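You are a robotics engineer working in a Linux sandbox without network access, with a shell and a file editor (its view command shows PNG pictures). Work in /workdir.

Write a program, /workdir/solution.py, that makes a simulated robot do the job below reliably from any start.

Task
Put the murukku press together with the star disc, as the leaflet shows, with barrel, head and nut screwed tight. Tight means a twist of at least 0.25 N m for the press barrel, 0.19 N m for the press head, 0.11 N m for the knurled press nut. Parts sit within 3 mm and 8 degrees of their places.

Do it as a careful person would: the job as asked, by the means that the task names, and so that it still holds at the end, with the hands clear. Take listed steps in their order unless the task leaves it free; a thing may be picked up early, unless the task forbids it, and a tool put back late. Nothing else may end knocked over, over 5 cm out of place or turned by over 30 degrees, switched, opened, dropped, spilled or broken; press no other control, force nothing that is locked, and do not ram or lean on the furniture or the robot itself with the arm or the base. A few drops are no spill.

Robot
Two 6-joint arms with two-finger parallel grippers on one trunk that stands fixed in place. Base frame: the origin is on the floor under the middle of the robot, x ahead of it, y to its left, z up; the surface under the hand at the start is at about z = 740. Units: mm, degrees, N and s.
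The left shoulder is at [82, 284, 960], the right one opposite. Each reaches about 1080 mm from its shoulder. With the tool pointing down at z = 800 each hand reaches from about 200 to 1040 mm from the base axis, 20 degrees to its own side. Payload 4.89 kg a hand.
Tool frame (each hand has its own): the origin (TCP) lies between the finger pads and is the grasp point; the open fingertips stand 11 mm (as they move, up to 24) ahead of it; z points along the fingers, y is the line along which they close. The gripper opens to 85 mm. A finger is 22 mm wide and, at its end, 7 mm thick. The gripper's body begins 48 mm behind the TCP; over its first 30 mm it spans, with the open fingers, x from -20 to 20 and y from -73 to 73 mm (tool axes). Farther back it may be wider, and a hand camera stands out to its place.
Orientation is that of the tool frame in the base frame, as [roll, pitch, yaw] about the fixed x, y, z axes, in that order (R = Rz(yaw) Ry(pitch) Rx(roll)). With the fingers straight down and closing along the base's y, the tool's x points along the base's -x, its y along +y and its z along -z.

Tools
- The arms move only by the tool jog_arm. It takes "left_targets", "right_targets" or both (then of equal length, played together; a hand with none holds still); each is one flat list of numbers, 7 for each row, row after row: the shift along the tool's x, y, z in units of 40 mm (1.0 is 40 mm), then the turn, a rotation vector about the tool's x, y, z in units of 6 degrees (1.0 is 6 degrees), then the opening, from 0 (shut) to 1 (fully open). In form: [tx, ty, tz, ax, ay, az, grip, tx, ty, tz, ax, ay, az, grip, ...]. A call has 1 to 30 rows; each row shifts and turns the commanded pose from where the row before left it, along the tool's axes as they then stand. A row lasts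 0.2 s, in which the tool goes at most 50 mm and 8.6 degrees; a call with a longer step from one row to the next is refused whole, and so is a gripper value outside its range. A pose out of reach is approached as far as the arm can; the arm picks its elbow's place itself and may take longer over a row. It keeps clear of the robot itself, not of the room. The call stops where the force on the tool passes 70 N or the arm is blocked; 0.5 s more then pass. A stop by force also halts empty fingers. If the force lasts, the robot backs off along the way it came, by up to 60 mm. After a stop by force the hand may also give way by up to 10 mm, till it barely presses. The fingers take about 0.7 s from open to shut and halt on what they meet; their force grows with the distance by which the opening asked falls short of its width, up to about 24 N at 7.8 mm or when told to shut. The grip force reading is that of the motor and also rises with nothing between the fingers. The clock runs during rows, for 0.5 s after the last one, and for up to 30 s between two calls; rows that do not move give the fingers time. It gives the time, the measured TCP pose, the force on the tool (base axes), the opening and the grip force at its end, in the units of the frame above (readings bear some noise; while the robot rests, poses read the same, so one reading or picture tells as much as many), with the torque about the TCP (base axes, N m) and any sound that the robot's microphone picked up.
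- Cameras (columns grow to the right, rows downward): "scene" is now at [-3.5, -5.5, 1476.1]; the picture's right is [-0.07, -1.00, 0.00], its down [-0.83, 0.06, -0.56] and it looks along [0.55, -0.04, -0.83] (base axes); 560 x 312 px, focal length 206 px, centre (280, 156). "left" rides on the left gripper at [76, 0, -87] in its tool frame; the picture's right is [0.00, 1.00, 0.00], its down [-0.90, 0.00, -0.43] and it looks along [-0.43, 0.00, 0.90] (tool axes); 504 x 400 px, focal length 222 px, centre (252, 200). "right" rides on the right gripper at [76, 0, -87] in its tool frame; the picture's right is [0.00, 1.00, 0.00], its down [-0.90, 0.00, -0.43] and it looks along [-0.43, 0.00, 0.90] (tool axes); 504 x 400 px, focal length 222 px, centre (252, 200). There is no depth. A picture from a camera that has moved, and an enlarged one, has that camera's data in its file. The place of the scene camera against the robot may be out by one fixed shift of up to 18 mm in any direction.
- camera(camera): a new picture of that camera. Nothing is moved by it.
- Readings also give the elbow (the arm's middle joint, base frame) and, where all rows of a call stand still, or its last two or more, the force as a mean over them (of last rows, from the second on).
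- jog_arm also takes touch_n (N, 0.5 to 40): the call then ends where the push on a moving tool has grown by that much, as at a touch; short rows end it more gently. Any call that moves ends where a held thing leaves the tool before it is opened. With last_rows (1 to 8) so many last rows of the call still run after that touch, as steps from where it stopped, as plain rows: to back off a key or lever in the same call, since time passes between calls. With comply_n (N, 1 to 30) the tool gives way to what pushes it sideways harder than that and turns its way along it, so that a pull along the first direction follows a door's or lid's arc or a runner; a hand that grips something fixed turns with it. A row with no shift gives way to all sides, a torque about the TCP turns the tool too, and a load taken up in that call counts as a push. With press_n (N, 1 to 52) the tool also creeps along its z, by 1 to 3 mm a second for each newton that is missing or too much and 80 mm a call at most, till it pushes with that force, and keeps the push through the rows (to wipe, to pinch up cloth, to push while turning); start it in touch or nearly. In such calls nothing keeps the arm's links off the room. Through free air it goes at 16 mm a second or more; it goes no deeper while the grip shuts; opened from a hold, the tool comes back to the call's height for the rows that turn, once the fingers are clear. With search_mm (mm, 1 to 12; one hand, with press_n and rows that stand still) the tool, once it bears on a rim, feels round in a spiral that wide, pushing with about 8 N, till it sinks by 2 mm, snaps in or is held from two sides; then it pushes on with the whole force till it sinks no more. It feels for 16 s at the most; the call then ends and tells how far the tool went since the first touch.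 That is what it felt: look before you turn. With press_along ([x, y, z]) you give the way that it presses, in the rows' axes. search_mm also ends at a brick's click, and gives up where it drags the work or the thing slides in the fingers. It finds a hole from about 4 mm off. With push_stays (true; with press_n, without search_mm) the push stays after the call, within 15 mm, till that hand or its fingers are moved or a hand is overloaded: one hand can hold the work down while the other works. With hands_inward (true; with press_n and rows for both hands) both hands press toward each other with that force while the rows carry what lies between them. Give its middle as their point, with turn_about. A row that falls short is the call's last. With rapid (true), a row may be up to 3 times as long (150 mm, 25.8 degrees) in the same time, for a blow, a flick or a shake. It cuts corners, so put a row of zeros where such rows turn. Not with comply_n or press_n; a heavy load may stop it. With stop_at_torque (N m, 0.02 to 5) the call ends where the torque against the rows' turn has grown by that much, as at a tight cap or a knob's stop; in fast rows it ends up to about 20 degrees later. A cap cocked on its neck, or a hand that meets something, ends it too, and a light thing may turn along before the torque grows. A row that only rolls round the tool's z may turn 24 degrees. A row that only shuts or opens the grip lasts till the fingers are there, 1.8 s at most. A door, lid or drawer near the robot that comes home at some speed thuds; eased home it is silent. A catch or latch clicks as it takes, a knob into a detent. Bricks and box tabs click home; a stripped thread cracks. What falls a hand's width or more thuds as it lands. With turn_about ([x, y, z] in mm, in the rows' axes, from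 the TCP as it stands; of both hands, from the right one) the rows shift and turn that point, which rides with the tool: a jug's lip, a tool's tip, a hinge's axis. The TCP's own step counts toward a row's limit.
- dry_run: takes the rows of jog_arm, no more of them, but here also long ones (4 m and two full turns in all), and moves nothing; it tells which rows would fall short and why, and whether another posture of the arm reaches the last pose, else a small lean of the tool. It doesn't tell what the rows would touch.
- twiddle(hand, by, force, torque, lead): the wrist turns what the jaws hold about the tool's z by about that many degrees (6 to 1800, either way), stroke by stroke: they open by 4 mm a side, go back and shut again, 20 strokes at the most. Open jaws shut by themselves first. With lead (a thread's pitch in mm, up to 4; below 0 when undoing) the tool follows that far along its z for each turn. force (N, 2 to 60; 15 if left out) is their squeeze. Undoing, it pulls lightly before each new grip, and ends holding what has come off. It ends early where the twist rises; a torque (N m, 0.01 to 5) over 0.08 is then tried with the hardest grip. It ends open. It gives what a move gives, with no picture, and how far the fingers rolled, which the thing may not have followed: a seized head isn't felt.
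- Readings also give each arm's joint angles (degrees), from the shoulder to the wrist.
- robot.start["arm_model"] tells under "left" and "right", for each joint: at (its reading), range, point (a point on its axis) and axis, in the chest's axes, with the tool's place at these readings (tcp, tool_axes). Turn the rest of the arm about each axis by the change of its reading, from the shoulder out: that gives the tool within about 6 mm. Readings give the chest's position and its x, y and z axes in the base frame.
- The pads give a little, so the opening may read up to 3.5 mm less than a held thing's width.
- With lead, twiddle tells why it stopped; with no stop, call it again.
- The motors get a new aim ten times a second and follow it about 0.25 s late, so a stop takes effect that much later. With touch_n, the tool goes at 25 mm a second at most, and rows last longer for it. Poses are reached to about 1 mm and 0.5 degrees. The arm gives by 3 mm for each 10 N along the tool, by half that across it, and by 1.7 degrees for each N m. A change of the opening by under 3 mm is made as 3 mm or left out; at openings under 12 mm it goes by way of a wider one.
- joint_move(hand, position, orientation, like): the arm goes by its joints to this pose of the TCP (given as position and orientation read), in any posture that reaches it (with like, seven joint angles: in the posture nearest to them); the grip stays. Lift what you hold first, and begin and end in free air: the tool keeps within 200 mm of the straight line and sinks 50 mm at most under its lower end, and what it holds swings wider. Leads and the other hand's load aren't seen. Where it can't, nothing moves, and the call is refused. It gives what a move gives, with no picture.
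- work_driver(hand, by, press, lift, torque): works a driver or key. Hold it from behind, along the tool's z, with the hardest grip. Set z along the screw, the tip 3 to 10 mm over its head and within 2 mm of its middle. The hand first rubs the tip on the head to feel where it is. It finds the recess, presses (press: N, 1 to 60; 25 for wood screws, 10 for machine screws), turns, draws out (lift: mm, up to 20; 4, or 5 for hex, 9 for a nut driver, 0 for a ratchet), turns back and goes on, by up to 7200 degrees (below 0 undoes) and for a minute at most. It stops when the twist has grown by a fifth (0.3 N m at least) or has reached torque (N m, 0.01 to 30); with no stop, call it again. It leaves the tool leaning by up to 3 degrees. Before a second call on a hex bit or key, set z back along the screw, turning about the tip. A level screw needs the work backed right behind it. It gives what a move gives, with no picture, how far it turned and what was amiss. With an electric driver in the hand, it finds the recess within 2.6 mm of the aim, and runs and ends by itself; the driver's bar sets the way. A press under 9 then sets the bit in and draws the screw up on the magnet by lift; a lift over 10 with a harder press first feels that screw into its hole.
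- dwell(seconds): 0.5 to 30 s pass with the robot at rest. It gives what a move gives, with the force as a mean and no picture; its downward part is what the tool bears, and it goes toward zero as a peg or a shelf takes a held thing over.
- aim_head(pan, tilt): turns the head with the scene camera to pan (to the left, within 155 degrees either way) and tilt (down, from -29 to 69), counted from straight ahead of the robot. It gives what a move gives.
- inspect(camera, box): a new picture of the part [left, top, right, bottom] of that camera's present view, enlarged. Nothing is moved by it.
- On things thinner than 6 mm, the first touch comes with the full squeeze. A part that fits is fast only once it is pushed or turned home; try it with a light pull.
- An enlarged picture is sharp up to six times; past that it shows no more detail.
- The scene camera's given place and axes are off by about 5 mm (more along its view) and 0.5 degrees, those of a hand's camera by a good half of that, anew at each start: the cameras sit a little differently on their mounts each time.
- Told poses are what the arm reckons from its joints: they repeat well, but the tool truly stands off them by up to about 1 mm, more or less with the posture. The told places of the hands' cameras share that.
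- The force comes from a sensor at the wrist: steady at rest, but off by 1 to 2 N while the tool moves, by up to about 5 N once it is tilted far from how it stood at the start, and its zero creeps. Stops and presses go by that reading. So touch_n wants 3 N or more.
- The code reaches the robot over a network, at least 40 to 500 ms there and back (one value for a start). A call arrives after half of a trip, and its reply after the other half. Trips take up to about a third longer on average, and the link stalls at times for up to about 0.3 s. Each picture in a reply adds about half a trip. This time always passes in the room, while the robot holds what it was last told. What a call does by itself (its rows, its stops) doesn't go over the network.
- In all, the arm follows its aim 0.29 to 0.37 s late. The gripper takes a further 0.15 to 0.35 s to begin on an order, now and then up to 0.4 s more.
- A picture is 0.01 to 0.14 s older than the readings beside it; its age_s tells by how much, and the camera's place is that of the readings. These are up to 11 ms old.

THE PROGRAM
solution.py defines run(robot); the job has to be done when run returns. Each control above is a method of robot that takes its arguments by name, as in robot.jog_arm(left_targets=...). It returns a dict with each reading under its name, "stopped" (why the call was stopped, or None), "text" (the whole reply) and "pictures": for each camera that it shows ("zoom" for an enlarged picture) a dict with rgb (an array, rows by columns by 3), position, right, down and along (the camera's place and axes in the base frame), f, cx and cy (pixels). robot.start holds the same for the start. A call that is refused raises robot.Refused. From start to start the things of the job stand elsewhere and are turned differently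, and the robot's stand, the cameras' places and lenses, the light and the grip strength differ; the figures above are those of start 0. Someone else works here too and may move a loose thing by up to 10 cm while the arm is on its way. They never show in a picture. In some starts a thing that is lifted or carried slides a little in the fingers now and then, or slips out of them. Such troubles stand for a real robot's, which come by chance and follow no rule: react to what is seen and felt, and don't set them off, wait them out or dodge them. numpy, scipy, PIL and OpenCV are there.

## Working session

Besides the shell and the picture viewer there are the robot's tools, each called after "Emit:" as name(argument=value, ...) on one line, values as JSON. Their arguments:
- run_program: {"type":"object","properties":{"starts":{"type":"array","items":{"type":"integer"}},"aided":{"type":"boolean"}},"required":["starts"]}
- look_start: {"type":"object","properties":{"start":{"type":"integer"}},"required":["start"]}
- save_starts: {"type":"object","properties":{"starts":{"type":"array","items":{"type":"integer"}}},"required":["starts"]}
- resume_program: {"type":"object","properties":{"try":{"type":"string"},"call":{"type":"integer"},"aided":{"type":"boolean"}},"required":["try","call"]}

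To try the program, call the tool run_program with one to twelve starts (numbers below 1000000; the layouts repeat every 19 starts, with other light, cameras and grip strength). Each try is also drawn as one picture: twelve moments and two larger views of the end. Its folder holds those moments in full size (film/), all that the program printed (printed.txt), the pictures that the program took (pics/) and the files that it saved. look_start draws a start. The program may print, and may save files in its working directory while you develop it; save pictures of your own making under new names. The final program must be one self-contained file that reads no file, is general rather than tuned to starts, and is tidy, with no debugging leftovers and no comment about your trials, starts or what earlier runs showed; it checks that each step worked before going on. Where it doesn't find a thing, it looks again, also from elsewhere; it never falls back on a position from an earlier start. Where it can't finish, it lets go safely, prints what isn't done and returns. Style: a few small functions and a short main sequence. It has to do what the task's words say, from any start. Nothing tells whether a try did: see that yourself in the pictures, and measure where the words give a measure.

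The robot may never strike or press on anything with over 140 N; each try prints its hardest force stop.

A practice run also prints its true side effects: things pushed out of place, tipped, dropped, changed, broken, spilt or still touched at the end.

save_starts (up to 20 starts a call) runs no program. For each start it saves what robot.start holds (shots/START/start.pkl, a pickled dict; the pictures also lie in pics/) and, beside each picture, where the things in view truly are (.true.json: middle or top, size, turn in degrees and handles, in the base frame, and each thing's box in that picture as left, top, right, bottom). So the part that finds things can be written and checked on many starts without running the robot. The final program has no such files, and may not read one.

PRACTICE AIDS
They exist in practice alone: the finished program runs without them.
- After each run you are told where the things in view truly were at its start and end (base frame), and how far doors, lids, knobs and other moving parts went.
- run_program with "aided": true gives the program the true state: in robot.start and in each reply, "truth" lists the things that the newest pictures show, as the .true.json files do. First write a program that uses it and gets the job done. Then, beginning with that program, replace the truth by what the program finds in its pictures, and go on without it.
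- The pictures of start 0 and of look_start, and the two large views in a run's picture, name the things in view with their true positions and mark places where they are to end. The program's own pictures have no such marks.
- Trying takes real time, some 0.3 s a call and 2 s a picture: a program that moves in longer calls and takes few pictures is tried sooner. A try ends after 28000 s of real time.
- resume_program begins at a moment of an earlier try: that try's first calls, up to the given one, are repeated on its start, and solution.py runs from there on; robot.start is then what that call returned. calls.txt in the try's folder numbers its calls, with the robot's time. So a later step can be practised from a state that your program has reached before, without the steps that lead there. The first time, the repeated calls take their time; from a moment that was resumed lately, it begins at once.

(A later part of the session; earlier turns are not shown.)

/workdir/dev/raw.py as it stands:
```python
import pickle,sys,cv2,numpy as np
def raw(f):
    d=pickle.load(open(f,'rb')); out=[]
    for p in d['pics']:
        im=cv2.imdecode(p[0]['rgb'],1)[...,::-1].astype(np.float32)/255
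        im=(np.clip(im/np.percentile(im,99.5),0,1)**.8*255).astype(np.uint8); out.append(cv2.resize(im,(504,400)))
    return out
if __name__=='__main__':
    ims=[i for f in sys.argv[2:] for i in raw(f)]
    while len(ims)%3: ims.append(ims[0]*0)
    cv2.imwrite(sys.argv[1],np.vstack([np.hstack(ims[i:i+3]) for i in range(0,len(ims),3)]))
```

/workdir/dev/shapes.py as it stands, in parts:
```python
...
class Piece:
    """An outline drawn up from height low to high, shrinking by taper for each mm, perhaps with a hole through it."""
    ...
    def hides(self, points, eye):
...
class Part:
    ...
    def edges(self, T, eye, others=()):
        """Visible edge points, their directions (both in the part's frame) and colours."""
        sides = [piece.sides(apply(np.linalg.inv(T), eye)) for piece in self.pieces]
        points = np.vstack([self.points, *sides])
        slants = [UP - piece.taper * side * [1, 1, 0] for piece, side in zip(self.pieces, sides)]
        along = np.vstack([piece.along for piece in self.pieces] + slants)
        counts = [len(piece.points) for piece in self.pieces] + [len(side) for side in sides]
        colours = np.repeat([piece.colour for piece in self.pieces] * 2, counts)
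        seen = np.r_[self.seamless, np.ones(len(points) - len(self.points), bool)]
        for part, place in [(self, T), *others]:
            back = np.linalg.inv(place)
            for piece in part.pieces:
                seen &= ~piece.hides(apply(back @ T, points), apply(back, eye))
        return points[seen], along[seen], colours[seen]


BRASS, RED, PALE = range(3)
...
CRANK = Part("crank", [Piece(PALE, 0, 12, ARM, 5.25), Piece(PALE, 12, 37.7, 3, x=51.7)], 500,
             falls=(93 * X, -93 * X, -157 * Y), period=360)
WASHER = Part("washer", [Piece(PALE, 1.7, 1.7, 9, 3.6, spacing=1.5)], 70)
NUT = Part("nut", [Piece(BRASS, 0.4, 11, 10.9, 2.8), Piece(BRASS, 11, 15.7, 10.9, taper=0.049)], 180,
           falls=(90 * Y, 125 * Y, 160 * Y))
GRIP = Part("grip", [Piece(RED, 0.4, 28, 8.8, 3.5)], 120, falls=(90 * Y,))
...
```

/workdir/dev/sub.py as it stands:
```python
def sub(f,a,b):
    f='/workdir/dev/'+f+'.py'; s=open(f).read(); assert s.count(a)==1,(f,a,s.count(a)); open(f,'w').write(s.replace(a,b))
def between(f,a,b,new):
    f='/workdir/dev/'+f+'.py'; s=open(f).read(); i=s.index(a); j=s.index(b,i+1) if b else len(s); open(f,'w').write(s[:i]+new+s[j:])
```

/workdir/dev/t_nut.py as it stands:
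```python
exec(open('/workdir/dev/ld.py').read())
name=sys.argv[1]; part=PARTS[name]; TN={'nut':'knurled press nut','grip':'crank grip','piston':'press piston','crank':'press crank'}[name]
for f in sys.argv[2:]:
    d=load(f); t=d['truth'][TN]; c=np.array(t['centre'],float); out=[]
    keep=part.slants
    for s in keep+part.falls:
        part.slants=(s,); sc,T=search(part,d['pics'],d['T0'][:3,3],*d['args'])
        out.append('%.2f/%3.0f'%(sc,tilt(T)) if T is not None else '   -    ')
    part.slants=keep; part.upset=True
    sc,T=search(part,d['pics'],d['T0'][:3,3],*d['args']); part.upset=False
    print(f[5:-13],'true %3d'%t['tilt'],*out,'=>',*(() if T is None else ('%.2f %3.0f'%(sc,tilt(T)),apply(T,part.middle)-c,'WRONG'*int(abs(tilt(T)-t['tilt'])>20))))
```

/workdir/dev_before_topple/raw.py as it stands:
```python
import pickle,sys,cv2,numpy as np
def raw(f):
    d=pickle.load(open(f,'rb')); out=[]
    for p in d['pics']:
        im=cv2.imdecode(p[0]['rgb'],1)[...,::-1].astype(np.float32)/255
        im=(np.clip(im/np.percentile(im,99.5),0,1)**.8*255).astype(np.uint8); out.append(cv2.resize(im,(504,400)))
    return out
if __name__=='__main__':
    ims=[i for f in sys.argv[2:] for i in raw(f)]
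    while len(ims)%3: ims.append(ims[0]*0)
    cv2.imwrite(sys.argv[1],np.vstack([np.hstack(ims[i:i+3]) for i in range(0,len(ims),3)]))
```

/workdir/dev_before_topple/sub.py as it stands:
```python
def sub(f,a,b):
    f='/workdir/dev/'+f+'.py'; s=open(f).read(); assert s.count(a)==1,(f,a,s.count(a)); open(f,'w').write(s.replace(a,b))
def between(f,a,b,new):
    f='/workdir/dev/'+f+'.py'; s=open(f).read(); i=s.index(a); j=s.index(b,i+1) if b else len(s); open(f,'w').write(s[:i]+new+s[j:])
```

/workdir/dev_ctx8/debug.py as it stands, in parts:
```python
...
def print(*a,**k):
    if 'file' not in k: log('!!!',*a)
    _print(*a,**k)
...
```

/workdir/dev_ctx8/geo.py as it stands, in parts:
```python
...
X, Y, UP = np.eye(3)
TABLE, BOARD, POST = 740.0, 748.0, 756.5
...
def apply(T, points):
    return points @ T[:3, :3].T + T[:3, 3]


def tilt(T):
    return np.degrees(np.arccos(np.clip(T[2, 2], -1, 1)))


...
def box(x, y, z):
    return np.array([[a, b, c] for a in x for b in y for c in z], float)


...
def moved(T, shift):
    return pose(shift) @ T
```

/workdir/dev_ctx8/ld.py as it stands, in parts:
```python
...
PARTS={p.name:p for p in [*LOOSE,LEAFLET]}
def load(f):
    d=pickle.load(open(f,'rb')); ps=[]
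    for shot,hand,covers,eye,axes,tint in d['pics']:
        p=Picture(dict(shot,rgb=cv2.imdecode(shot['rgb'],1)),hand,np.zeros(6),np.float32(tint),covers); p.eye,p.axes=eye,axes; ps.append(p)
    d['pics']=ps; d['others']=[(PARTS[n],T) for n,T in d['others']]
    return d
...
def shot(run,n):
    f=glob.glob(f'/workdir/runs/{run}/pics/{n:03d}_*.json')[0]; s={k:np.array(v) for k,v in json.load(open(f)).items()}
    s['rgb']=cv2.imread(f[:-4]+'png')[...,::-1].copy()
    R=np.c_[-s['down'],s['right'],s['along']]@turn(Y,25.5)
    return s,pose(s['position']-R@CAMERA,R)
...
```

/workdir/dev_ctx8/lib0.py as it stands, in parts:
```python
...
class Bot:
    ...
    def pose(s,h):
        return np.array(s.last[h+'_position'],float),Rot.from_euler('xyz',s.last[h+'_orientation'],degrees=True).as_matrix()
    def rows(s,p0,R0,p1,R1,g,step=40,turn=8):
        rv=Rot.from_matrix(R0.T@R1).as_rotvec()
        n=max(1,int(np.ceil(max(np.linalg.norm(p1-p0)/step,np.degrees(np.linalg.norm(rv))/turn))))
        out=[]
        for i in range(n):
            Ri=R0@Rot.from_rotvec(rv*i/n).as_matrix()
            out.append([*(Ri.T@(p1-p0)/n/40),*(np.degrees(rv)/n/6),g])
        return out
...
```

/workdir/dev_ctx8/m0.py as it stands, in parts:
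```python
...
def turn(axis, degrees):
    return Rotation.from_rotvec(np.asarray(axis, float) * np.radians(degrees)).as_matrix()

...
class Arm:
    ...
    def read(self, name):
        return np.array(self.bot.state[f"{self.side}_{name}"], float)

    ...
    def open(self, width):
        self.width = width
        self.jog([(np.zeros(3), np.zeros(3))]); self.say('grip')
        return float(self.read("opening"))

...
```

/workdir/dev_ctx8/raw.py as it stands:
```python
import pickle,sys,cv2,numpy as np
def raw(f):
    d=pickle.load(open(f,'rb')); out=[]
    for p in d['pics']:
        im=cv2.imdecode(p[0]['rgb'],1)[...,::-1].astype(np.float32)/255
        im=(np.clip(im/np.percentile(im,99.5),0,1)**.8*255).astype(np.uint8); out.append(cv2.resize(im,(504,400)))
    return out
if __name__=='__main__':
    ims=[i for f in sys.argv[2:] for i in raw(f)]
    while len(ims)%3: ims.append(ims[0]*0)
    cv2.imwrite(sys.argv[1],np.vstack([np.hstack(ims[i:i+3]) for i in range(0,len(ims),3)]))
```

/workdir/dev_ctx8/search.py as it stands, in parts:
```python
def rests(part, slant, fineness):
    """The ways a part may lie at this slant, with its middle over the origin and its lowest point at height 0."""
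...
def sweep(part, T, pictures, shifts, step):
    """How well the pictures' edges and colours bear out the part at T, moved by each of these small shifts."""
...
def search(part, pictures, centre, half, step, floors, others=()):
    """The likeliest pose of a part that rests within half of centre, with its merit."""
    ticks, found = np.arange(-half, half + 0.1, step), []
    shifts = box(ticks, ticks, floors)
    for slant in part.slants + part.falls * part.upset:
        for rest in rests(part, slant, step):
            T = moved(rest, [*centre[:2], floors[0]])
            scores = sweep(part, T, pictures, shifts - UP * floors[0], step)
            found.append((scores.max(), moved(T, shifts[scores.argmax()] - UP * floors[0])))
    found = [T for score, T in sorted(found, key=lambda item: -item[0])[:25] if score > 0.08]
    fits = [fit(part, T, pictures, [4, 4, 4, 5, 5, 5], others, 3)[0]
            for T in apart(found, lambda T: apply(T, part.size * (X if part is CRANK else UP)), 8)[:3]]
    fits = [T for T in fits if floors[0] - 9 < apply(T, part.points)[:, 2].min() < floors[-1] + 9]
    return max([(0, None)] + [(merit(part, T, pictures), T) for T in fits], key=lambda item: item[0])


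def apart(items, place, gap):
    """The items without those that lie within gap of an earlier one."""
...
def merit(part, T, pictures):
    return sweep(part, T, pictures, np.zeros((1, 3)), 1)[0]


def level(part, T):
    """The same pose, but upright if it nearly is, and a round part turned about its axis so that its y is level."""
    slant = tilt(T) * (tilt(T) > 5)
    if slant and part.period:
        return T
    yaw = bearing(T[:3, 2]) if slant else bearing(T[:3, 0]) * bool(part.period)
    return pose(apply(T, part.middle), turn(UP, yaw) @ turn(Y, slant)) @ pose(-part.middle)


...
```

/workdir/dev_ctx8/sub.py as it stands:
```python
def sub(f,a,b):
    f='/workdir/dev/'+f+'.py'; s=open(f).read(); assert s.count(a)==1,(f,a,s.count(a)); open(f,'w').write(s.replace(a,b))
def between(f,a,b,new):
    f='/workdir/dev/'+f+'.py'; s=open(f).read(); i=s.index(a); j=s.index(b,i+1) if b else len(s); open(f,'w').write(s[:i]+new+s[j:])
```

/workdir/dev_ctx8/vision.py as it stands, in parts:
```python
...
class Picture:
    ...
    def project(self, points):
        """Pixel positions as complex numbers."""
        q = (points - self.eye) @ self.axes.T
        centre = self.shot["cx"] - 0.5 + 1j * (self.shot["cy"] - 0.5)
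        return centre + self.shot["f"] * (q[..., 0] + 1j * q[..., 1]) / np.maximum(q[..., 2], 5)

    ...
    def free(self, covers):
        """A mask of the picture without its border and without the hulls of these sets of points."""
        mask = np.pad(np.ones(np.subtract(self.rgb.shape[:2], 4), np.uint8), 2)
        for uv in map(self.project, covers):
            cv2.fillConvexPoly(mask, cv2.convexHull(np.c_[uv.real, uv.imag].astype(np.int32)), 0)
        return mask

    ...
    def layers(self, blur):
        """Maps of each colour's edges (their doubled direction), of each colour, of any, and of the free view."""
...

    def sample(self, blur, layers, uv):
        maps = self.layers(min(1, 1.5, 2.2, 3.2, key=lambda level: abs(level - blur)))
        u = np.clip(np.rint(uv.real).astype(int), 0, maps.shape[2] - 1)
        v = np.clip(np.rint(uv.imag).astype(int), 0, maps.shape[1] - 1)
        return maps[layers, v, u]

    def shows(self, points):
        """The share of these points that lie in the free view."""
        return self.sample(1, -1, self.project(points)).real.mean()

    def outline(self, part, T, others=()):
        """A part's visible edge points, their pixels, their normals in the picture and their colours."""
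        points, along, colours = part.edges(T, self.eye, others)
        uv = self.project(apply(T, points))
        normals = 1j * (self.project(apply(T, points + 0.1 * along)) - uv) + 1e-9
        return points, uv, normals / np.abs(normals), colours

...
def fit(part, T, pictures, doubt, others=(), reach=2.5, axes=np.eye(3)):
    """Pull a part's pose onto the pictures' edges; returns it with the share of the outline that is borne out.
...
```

```bash
cd /workdir && cat > /tmp/ed.py <<'EOF'
exec(open('dev/sub.py').read())
sub('shapes','''        for part, place in [(self, T), *others]:
''','''        for piece in self.pieces:
            if piece.taper:  # a dome shows no edge but its contour
                seen &= (points[:, 2] < piece.low + 0.1) | ~piece.hides(points, 2 * self.middle - apply(np.linalg.inv(T), eye))
        for part, place in [(self, T), *others]:
''')
sub('shapes','''falls=(90 * Y, 125 * Y, 160 * Y))''','''falls=(90 * Y, 122 * Y, 158 * Y, 180 * Y))''')
EOF
python /tmp/ed.py; python dev/t_nut.py nut runs/054_start40/dbg/*look_nut.pkl runs/043_start35/dbg/*look_nut.pkl runs/053_*/dbg/*look_nut.pkl
cat > /tmp/v.py <<'EOF'
exec(open('/workdir/dev/ld.py').read())
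def overlay(p,part,T,others=()):
    im=p.shot['rgb'][...,::-1].astype(np.float32)/255; im=(np.clip(im/np.percentile(im,99),0,1)**.7*255).astype(np.uint8)
    for q in p.outline(part,T,others)[1]:
        if abs(q)<3000: cv2.circle(im,(int(q.real*8),int(q.imag*8)),12,(255,0,0),-1,cv2.LINE_AA,3)
    return cv2.resize(im,(504,400))
part=PARTS[sys.argv[1]]; part.upset=True; rows=[]
for f in sys.argv[2:]:
    d=load(f); s,T=search(part,d['pics'],apply(d['T'],part.middle),9,1,np.linspace(TABLE,POST,5)); print(s,tilt(T))
    ims=[overlay(p,part,T) for p in d['pics']]; rows.append(np.hstack((ims+[ims[0]*0])[:3]))
cv2.imwrite('/tmp/a.png',np.vstack(rows))
EOF
D=runs/054_start40/dbg; python /tmp/v.py nut $D/016_pick_nut.pkl $D/024_pick_nut.pkl runs/043_start35/dbg/213_pick_nut.pkl
```

```text
054_start40/dbg/013 true   0 0.75/  0 0.45/ 86 0.40/123 0.51/161 0.49/179 => 0.75   0 [ 0.3 -0.  -0.6] 
054_start40/dbg/014 true   0 0.76/  0 0.41/ 87 0.41/124 0.48/163 0.51/179 => 0.76   0 [ 0.1 -0.1 -0.3] 
054_start40/dbg/015 true   0 0.75/  0 0.40/ 87 0.39/123 0.50/163 0.49/179 => 0.75   0 [ 0.4 -0.1 -0.3] 
054_start40/dbg/018 true  90 0.37/  1 0.52/ 87 0.29/122 0.38/158 0.34/178 => 0.52  87 [-0.   0.7 -0.3] 
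054_start40/dbg/019 true  90 0.38/  0 0.55/ 87 0.30/122 0.37/154 0.34/178 => 0.55  87 [-0.1  0.7 -0.1] 
054_start40/dbg/022 true  90 0.35/  1 0.46/ 86 0.28/118 0.33/157 0.34/178 => 0.46  86 [-0.5 -0.  -0.3] 
054_start40/dbg/023 true  90 0.32/  1 0.48/ 89 0.28/118 0.33/157 0.35/180 => 0.48  89 [-0.9  0.4 -0.4] 
054_start40/dbg/026 true  88 0.34/  0 0.49/ 85 0.26/122 0.33/157 0.35/178 => 0.49  85 [-0.2  0.1 -0. ] 
054_start40/dbg/027 true  88 0.31/  0 0.44/ 87 0.26/122 0.34/158 0.33/178 => 0.44  87 [-0.3  0.6  0.5] 
054_start40/dbg/030 true  88 0.31/  1 0.51/ 84 0.27/121 0.34/157 0.33/178 => 0.51  84 [-0.2  0.  -0.5] 
054_start40/dbg/031 true  88 0.33/  1 0.45/ 84 0.26/121 0.34/157 0.34/178 => 0.45  84 [ 0.   0.1 -0.2] 
054_start40/dbg/032 true  88 0.34/  1 0.47/ 86 0.27/119 0.34/158 0.34/178 => 0.47  86 [-0.2  0.3 -0.1] 
054_start40/dbg/035 true   0 0.71/  1 0.33/ 91 0.31/122 0.35/160 0.54/178 => 0.71   1 [ 0.2 -0.8  0.1] 
043_start35/dbg/134 true   0 0.71/  0 0.37/ 87 0.37/123 0.45/161 0.49/180 => 0.71   0 [-0.4 -0.  -0. ] 
043_start35/dbg/148 true 180 0.58/  1 0.34/ 90 0.38/124 0.56/161 0.64/178 => 0.58   1 [-0.1  0.1  5.2] WRONG
043_start35/dbg/178 true 180 0.62/  1 0.35/ 89 0.35/124 0.53/160 0.64/179 => 0.64 179 [-0.3 -0.2  1.1] 
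043_start35/dbg/208 true 180 0.63/  0 0.34/ 89 0.36/124 0.56/161 0.66/178 => 0.63   0 [-0.5  0.4  4.5] WRONG
043_start35/dbg/212 true 158 0.58/  1 0.40/ 88 0.33/122 0.62/157 0.59/175 => 0.62 157 [-0.9  0.4  1.1] 
053_start53/dbg/100 true   0 0.74/  0 0.37/ 86 0.38/123 0.45/161 0.49/179 => 0.74   0 [ 0.4 -0.  -0.3] 
053_start55/dbg/087 true   0 0.75/  0 0.41/ 86 0.45/124 0.49/161 0.50/179 => 0.75   0 [-0.7 -0.6 -0.6] 
053_start57/dbg/089 true   0 0.74/  1 0.39/ 86 0.39/124 0.47/161 0.50/179 => 0.74   1 [-0.4  0.4 -0.4] 
053_start59/dbg/091 true   0 0.72/  1 0.42/ 86 0.38/123 0.47/161 0.52/179 => 0.72   1 [ 0.4 -0.2 -1.1] 
053_start63/dbg/103 true   0 0.76/  0 0.37/ 87 0.38/124 0.48/162 0.50/180 => 0.76   0 [-0.2 -0.1  0.7] 
053_start64/dbg/127 true   0 0.75/  0 0.41/ 86 0.40/124 0.46/161 0.50/179 => 0.75   0 [ 0.2 -0.6 -0.2] 
053_start65/dbg/089 true   0 0.78/  0 0.41/ 87 0.37/124 0.50/164 0.50/180 => 0.78   0 [-0.1 -0.4  2.1] 
0.734674945049539 1.7488076043246497
0.3873317574712793 88.73772062996561
0.6410897332685646 157.4941817297457<string>:385: RuntimeWarning: Mean of empty slice.
numpy/_core/_methods.py:136: RuntimeWarning: invalid value encountered in divide
  ret = um.true_divide(
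<string>:386: RuntimeWarning: Mean of empty slice.
```

View /tmp/a.png

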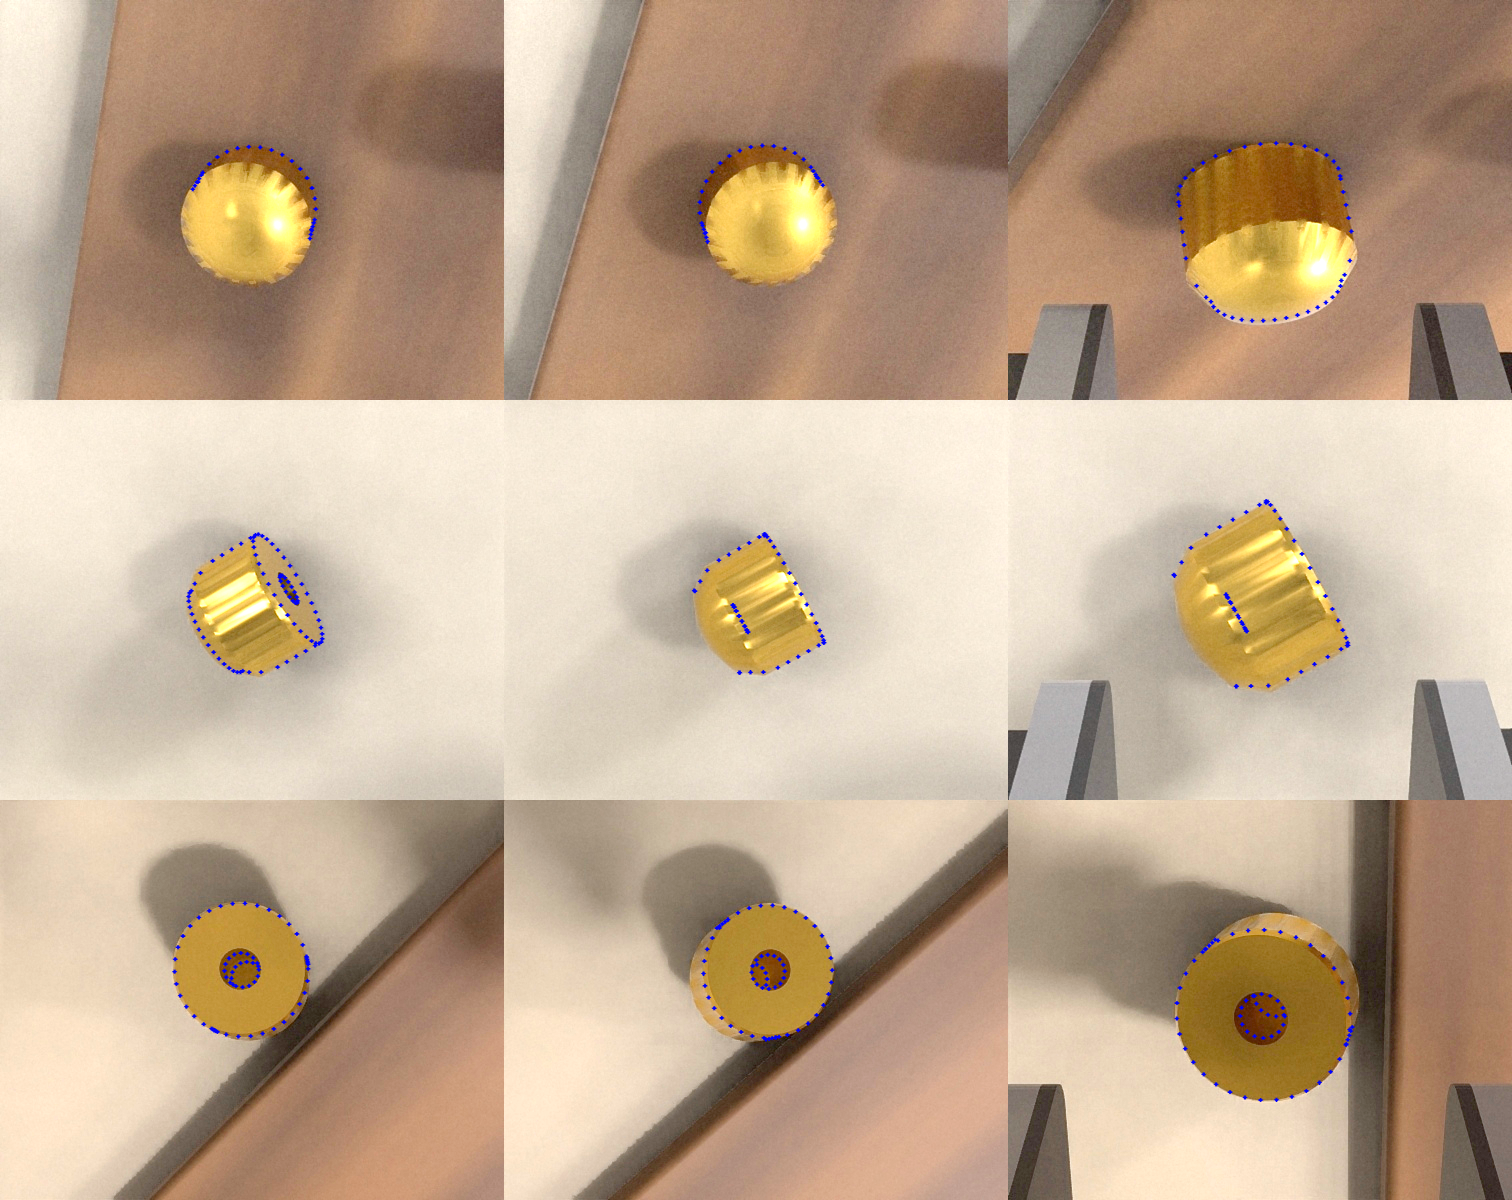

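```bash
cd /workdir && cat > /tmp/ed.py <<'EOF'
exec(open('dev/sub.py').read())
sub('shapes','''(points[:, 2] < piece.low + 0.1)''','''(points[:, 2] < piece.low)''')
sub('shapes','''[Piece(BRASS, 0.4, 11, 10.9, 2.8), Piece(BRASS, 11, 15.7, 10.9, taper=0.049)], 180,
           falls''','''[Piece(BRASS, 0.6, 11, 10.9), Piece(BRASS, 11.2, 15.9, 10.9, taper=0.049), Piece(BRASS, 0, 0, 3.3)],
           180, falls''')
between('search','''    ticks, found = np.arange(-half, half + 0.1, step), []''','''    fits = [T for T in fits if floors[0]''','''    ticks, fits = np.arange(-half, half + 0.1, step), []
    shifts = box(ticks, ticks, floors) - UP * floors[0]
    for slant in part.slants + part.falls * part.upset:
        found = []
        for rest in rests(part, slant, step):
            T = moved(rest, [*centre[:2], floors[0]])
            scores = sweep(part, T, pictures, shifts, step)
            found.append((scores.max(), moved(T, shifts[scores.argmax()])))
        found = [T for score, T in sorted(found, key=lambda item: -item[0])[:25] if score > 0.08]
        fits += [fit(part, T, pictures, [4, 4, 4, 5, 5, 5], others, 3)[0]
                 for T in apart(found, lambda T: apply(T, part.size * (X if part is CRANK else UP)), 8)[:3]]
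''')
EOF
python /tmp/ed.py; time python dev/t_nut.py nut runs/054_start40/dbg/*look_nut.pkl runs/043_start35/dbg/*look_nut.pkl runs/053_*/dbg/*look_nut.pkl;  D=runs/054_start40/dbg; python /tmp/v.py nut $D/016_pick_nut.pkl $D/024_pick_nut.pkl runs/043_start35/dbg/213_pick_nut.pkl
```

```text
054_start40/dbg/013 true   0 0.68/  0 0.29/ 86 0.46/123 0.57/162 0.60/179 => 0.68   0 [ 0.2 -0.  -1. ] 
054_start40/dbg/014 true   0 0.68/  1 0.31/ 86 0.45/123 0.58/163 0.62/180 => 0.68   1 [ 0.1 -0.1 -0.9] 
054_start40/dbg/015 true   0 0.67/  1 0.32/ 85 0.48/124 0.54/163 0.61/180 => 0.67   1 [ 0.4 -0.  -0.8] 
054_start40/dbg/018 true  90 0.43/  6 0.39/ 86 0.29/126 0.46/157 0.41/172 => 0.46 157 [-0.7  2.1  1.9] WRONG
054_start40/dbg/019 true  90 0.42/  5 0.40/ 87 0.31/122 0.43/158 0.40/171 => 0.43 158 [-0.8  2.   2.1] WRONG
054_start40/dbg/022 true  90 0.46/  8 0.35/ 93 0.39/124 0.42/159 0.36/174 => 0.46   8 [-1.5  1.1  0. ] WRONG
054_start40/dbg/023 true  90 0.47/  6 0.26/ 89 0.39/123 0.39/160 0.37/175 => 0.47   6 [-1.5  1.1  0.2] WRONG
054_start40/dbg/026 true  88 0.47/  6 0.22/ 89 0.36/125 0.40/162 0.36/174 => 0.47   6 [-1.   1.2  0.2] WRONG
054_start40/dbg/027 true  88 0.44/  6 0.23/ 88 0.36/125 0.40/162 0.35/174 => 0.44   6 [-0.9  1.4  0.7] WRONG
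054_start40/dbg/030 true  88 0.46/  6 0.22/ 88 0.37/124 0.40/157 0.36/174 => 0.46   6 [-0.9  1.2 -0.6] WRONG
054_start40/dbg/031 true  88 0.47/  6 0.25/ 88 0.35/124 0.40/158 0.35/174 => 0.47   6 [-0.7  1.2 -0.1] WRONG
054_start40/dbg/032 true  88 0.46/  6 0.24/ 88 0.36/125 0.39/158 0.35/174 => 0.46   6 [-0.9  1.3  0.6] WRONG
054_start40/dbg/035 true   0 0.76/  1 0.34/ 91 0.36/124 0.47/159 0.61/180 => 0.76   1 [ 0.1 -0.8 -0.1] 
043_start35/dbg/134 true   0 0.68/  0 0.30/ 86 0.41/123 0.52/162 0.60/179 => 0.68   0 [-0.5  0.  -0.7] 
043_start35/dbg/148 true 180 0.67/  1 0.31/ 91 0.39/124 0.52/162 0.64/180 => 0.67   1 [-0.1  0.   4.8] WRONG
043_start35/dbg/178 true 180 0.70/  1 0.29/ 91 0.43/126 0.54/160 0.67/179 => 0.70   1 [-0.5 -0.3  5.7] WRONG
043_start35/dbg/208 true 180 0.67/  1 0.30/ 91 0.45/126 0.57/171 0.65/180 => 0.67   1 [-0.5  0.5  4.9] WRONG
043_start35/dbg/212 true 158 0.63/  8 0.27/ 93 0.39/128 0.73/159 0.60/169 => 0.73 159 [-0.8 -0.6  1.5] 
053_start53/dbg/100 true   0 0.67/  0 0.27/ 91 0.42/123 0.55/162 0.58/180 => 0.67   0 [ 0.3 -0.  -0.4] 
053_start55/dbg/087 true   0 0.71/  0 0.31/ 87 0.51/124 0.56/164 0.59/179 => 0.71   0 [-0.7 -0.7 -0.7] 
053_start57/dbg/089 true   0 0.67/  1 0.28/ 87 0.47/123 0.56/163 0.58/179 => 0.67   1 [-0.5  0.4 -0.7] 
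053_start59/dbg/091 true   0 0.69/  1 0.31/ 91 0.49/123 0.47/162 0.66/179 => 0.69   1 [ 0.4 -0.3 -1.1] 
053_start63/dbg/103 true   0 0.70/  1 0.32/ 85 0.47/124 0.58/163 0.62/180 => 0.70   1 [-0.2 -0.1  0.3] 
053_start64/dbg/127 true   0 0.70/  0 0.28/ 86 0.44/124 0.51/163 0.63/180 => 0.70   0 [ 0.3 -0.6 -0.6] 
053_start65/dbg/089 true   0 0.70/  1 0.33/ 86 0.46/124 0.53/162 0.63/179 => 0.70   1 [-0.  -0.4  0.8] 
0.6060705078729984 0.38014107295002436
0.44957160028068044 5.236765436701046
0.7099020475166795 14.734289141695225
real	3m46.514s
user	3m46.399s
sys	0m0.264s
```

View /tmp/a.png

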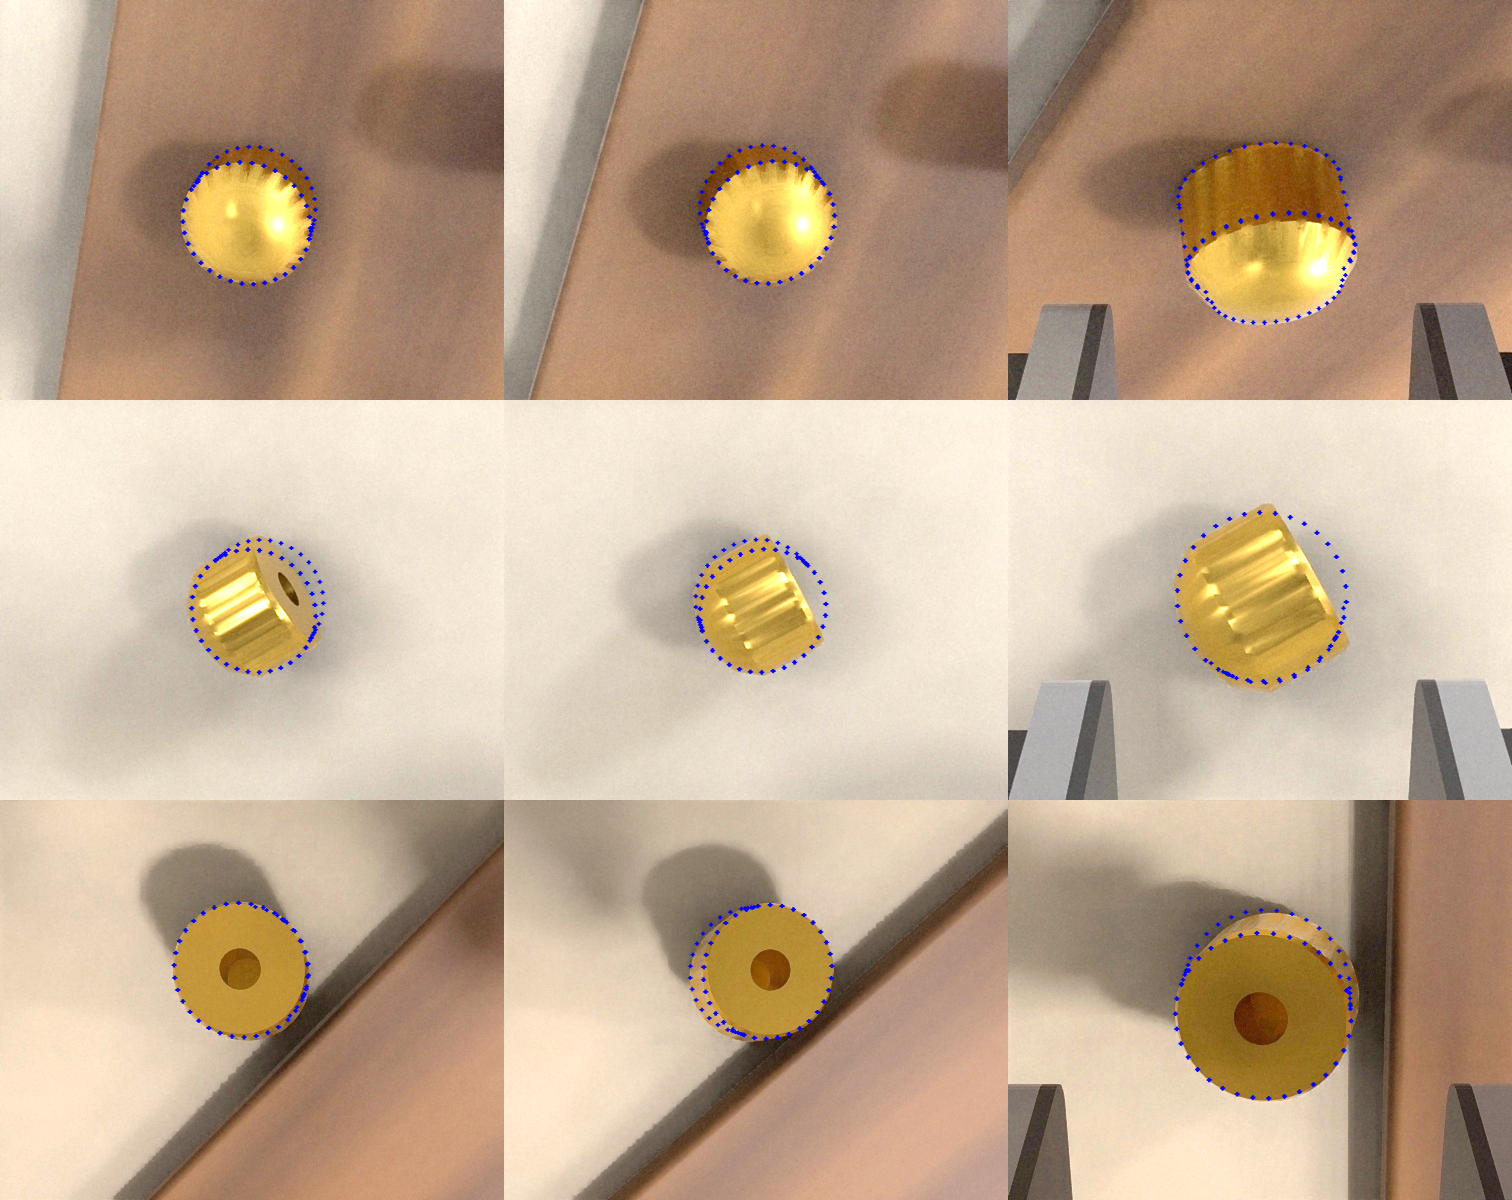

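```bash
cd /workdir && cat > dev/t_nut2.py <<'EOF'
exec(open('/workdir/dev/ld.py').read())
from scipy.optimize import minimize
prof=[(10.3,0),(11,.7),(11,11.3),(8.4,15.8),(4.5,17.5),(0,18)]
a=np.radians(np.arange(0,360,12)); P=np.array([[r*np.cos(t),r*np.sin(t),z] for r,z in prof for t in a])
def iou(T,ps):
    out=[]
    for p in ps:
        uv=p.project(apply(T,P)); m=np.zeros(p.rgb.shape[:2],np.uint8); cv2.fillConvexPoly(m,cv2.convexHull((np.c_[uv.real,uv.imag]*8).astype(np.int32)),1,8,3)
        out.append((m*p.c).sum()/np.maximum(m,p.c).sum())
    return np.mean(out)
for f in sys.argv[1:]:
    d=load(f); t=d['truth']['knurled press nut']; c=np.array(t['centre'],float); out=[]; ps=d['pics']
    for p in ps: p.c=np.float32(p.colours[BRASS]>.5)
    c0=apply(d['T'],NUT.middle)
    for s in (0,90,122,158,180):
        best=[]
        for yaw in range(0,360 if s%180 else 1,30):
            def T(x): return pose(c0+x[:3],turn(UP,yaw+10*x[3])@turn(Y,s))@pose(-NUT.middle)
            r=minimize(lambda x:-iou(T(x),ps),np.zeros(4),method='Nelder-Mead',options=dict(initial_simplex=np.r_[[np.zeros(4)],2*np.eye(4)],maxfev=70))
            best.append((-r.fun,apply(T(r.x),P)[:,2].min()))
        out.append('%.3f@%.0f'%max(best))
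    print(f[5:-8],'true %3d'%t['tilt'],*out)
EOF
D=runs/054_start40/dbg; E=runs/043_start35/dbg; ls $E/*pick_nut.pkl; time python dev/t_nut2.py $D/013_look_nut.pkl $D/016_pick_nut.pkl $D/022_look_nut.pkl $D/024_pick_nut.pkl $E/148*.pkl $E/149*.pkl $E/208*.pkl $E/209*.pkl $E/212*.pkl $E/213*.pkl; python dev/raw.py /tmp/a.png $E/149*.pkl $E/209*.pkl $E/151*.pkl $E/137*.pkl
```

```text
runs/043_start35/dbg/135_pick_nut.pkl
runs/043_start35/dbg/136_pick_nut.pkl
runs/043_start35/dbg/149_pick_nut.pkl
runs/043_start35/dbg/150_pick_nut.pkl
runs/043_start35/dbg/179_pick_nut.pkl
runs/043_start35/dbg/180_pick_nut.pkl
runs/043_start35/dbg/209_pick_nut.pkl
runs/043_start35/dbg/210_pick_nut.pkl
runs/043_start35/dbg/213_pick_nut.pkl
runs/043_start35/dbg/214_pick_nut.pkl
054_start40/dbg/013_look true   0 0.975@748 0.902@744 0.938@741 0.951@741 0.975@742
054_start40/dbg/016_pick true   0 0.972@748 0.913@743 0.935@742 0.929@742 0.949@743
054_start40/dbg/022_look true  90 0.766@739 0.863@739 0.770@738 0.795@735 0.765@733
054_start40/dbg/024_pick true  90 0.803@741 0.900@739 0.788@735 0.805@735 0.803@735
043_start35/dbg/148_look true 180 0.925@745 0.870@743 0.899@740 0.915@739 0.924@739
043_start35/dbg/149_pick true 180 0.933@746 0.875@742 0.897@740 0.908@740 0.933@740
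043_start35/dbg/208_look true 180 0.932@746 0.876@743 0.898@740 0.912@740 0.931@740
043_start35/dbg/209_pick true 180 0.938@746 0.875@743 0.898@740 0.908@740 0.938@740
043_start35/dbg/212_look true 158 0.884@746 0.903@744 0.899@743 0.925@740 0.883@740
043_start35/dbg/213_pick true 158 0.877@746 0.889@742 0.877@742 0.926@739 0.878@741
real	0m20.465s
user	0m20.563s
sys	0m0.060s
```

View /tmp/a.png

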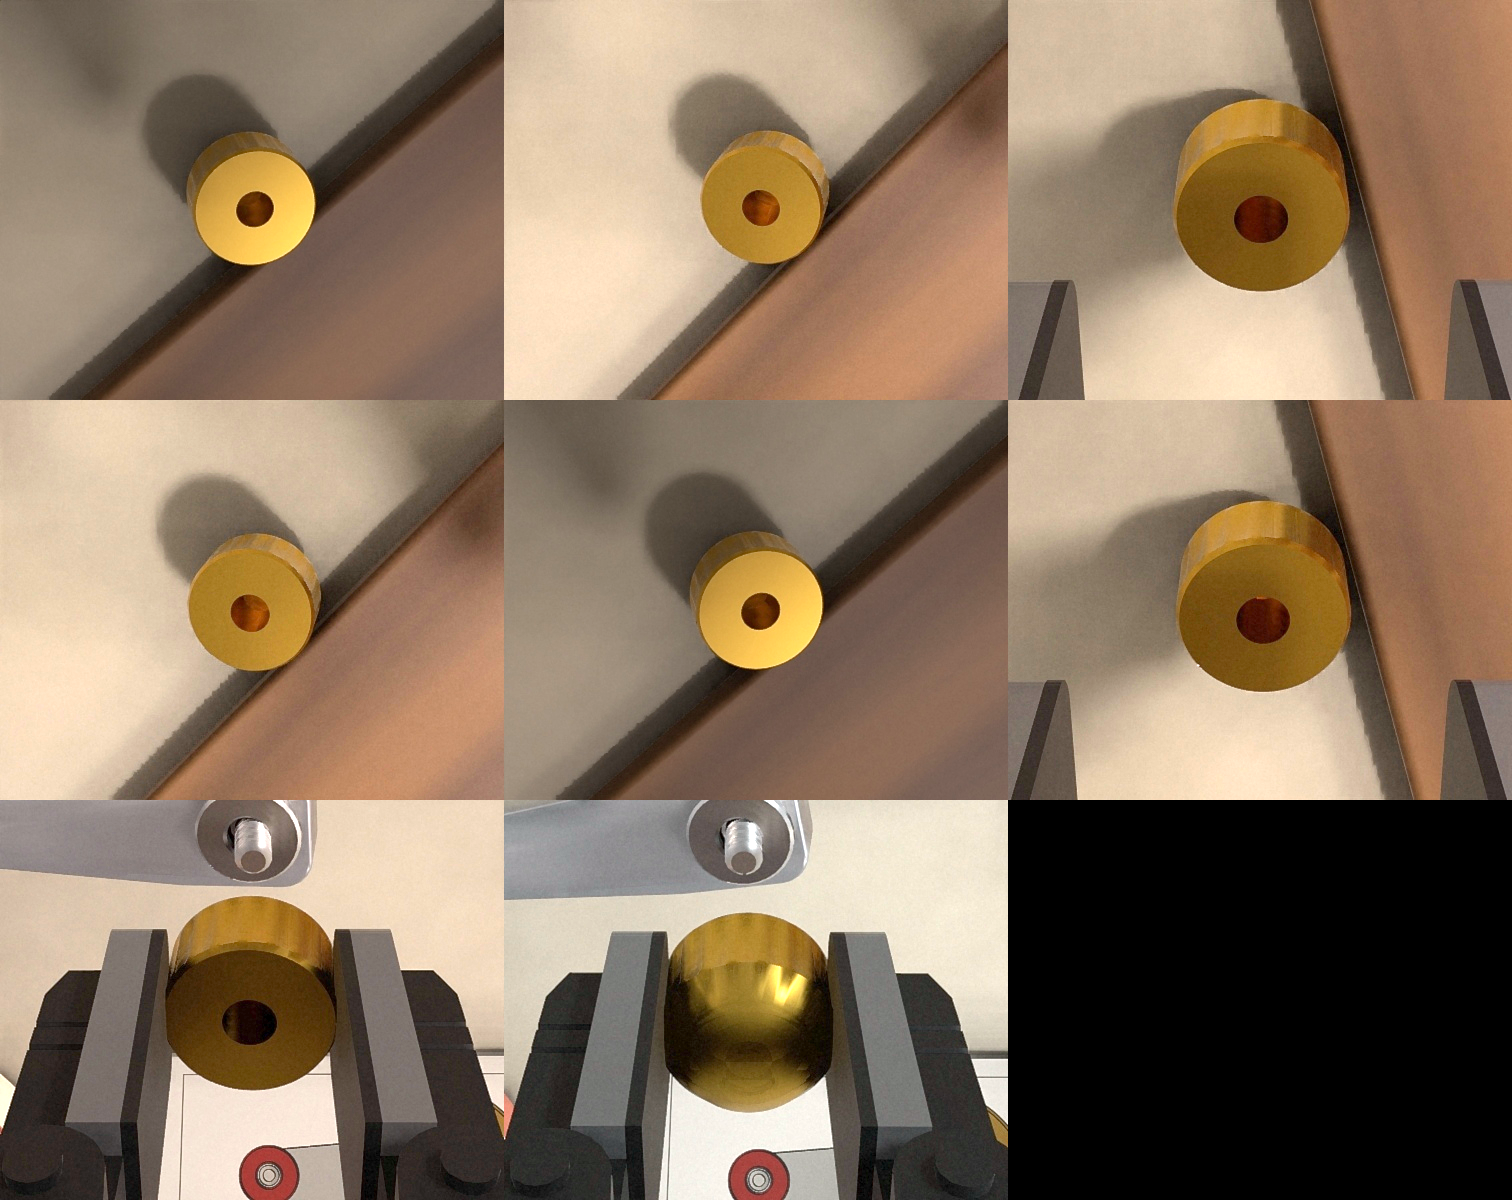

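```bash
cd /workdir && cp dev_ctx8/shapes.py dev/shapes.py && cat > /tmp/ed.py <<'EOF'
exec(open('dev/sub.py').read())
sub('shapes','''falls=(90 * Y, 125 * Y, 160 * Y))''','''falls=(90 * Y, 158 * Y, 180 * Y))''')
sub('search','''    return max([(0, None)] + [(merit(part, T, pictures), T) for T in fits], key=lambda item: item[0])
''','''    rate = nut_merit if part is NUT and part.upset else merit
    return max([(0, None)] + [(rate(part, T, pictures), T) for T in fits], key=lambda item: item[0])
''')
sub('search','''def level(part, T):''','''def nut_merit(nut, T, pictures):
    """The nut's edges look alike from all sides: its silhouette and its dark hole tell how it lies."""
    scores, circle = [], nut.pieces[1].points * [1, 1, 0]
    for picture in pictures:
        hull = picture.free([]) - picture.free([apply(T, nut.points)])
        brass = picture.colours[BRASS] * (1 - picture.free([apply(T, 2 * nut.points - nut.middle)]))
        hole, face = (picture.brightness(apply(T, share * circle)) for share in (0.25, 0.6))
        odds = np.clip(0.85 * face / hole, 0.8, 1.2) if tilt(T) > 135 else 1
        scores.append(0.7 * odds * ((hull * brass).sum() / np.maximum(hull, brass).sum()) ** 2)
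    return np.mean(scores)


def level(part, T):''')
between('vision','''    def sample(self, blur, layers, uv):''','''    def shows(self''','''    def pixels(self, uv):
        return tuple(np.clip(np.rint(at).astype(int), 0, size - 1) for at, size in zip((uv.imag, uv.real), self.rgb.shape))

    def sample(self, blur, layers, uv):
        return self.layers(min(1, 1.5, 2.2, 3.2, key=lambda level: abs(level - blur)))[(layers, *self.pixels(uv))]

    def brightness(self, points):
        return np.median(self.rgb[self.pixels(self.project(points))].sum(1)) + 1

''')
EOF
python /tmp/ed.py; time python dev/t_nut.py nut runs/054_start40/dbg/0{13,18,22,23,26,27,30,31,35}*look_nut.pkl runs/043_start35/dbg/*look_nut.pkl runs/053_*6?/dbg/*look_nut.pkl;  D=runs/054_start40/dbg; python /tmp/v.py nut $D/020_pick_nut.pkl $D/024_pick_nut.pkl $D/026_look_nut.pkl $D/031_look_nut.pkl
```

```text
054_start40/dbg/013 true   0 0.59/  0 0.25/ 87 0.62/162 0.70/179 => 0.67 162 [-0.1  0.  -5.2] WRONG
054_start40/dbg/018 true  90 0.36/  7 0.29/ 86 0.48/158 0.36/176 => 0.57  86 [-0.1  0.5  0. ] 
054_start40/dbg/022 true  90 0.36/  6 0.20/ 89 0.42/158 0.41/174 => 0.53  89 [-0.6  0.3 -0.3] 
054_start40/dbg/023 true  90 0.37/  6 0.25/ 89 0.50/161 0.42/176 => 0.53  89 [-1.   0.4 -0.1] 
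054_start40/dbg/026 true  88 0.38/  5 0.17/ 88 0.43/158 0.39/175 => 0.51  88 [-0.4  0.6 -0.2] 
054_start40/dbg/027 true  88 0.34/  5 0.18/ 89 0.42/159 0.38/174 => 0.50  88 [-0.3  0.7  0.2] 
054_start40/dbg/030 true  88 0.38/  5 0.18/ 88 0.42/158 0.41/175 => 0.51  88 [-0.4  0.6 -0.9] 
054_start40/dbg/031 true  88 0.35/  4 0.22/ 92 0.46/160 0.40/175 => 0.49  90 [-0.6  0.8  0.9] 
054_start40/dbg/035 true   0 0.63/  1 0.27/ 89 0.55/159 0.74/179 => 0.59 159 [ 2.  -1.5 -4.4] WRONG
043_start35/dbg/134 true   0 0.57/  0 0.25/ 91 0.54/162 0.70/179 => 0.67 162 [-0.4 -0.  -6. ] WRONG
043_start35/dbg/148 true 180 0.53/  1 0.25/ 91 0.57/162 0.64/180 => 0.70 180 [-0.2  0.   0.3] 
043_start35/dbg/178 true 180 0.58/  2 0.25/ 91 0.56/159 0.69/180 => 0.69 180 [-0.5 -0.3  1.1] 
043_start35/dbg/208 true 180 0.54/  1 0.25/ 92 0.58/161 0.66/180 => 0.70 180 [-0.4  0.5  0.3] 
043_start35/dbg/212 true 158 0.46/  5 0.26/ 95 0.73/159 0.59/174 => 0.70 159 [-0.6 -0.6  1.1] 
053_start63/dbg/103 true   0 0.59/  0 0.22/ 91 0.56/162 0.74/180 => 0.71 162 [-0.4 -0.1 -4.4] WRONG
053_start64/dbg/127 true   0 0.58/  0 0.21/ 90 0.54/157 0.73/180 => 0.65   0 [ 0.2 -0.6 -0.2] 
053_start65/dbg/089 true   0 0.61/  1 0.26/ 87 0.60/161 0.73/179 => 0.66   1 [-0.1 -0.4  1.4] 
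0.59138757 86.53264502061415
0.55515474 88.63949626653982
0.4247304 4.727846676316876
0.48991168 89.77236568143665
real	1m43.077s
user	1m43.006s
sys	0m0.256s
```

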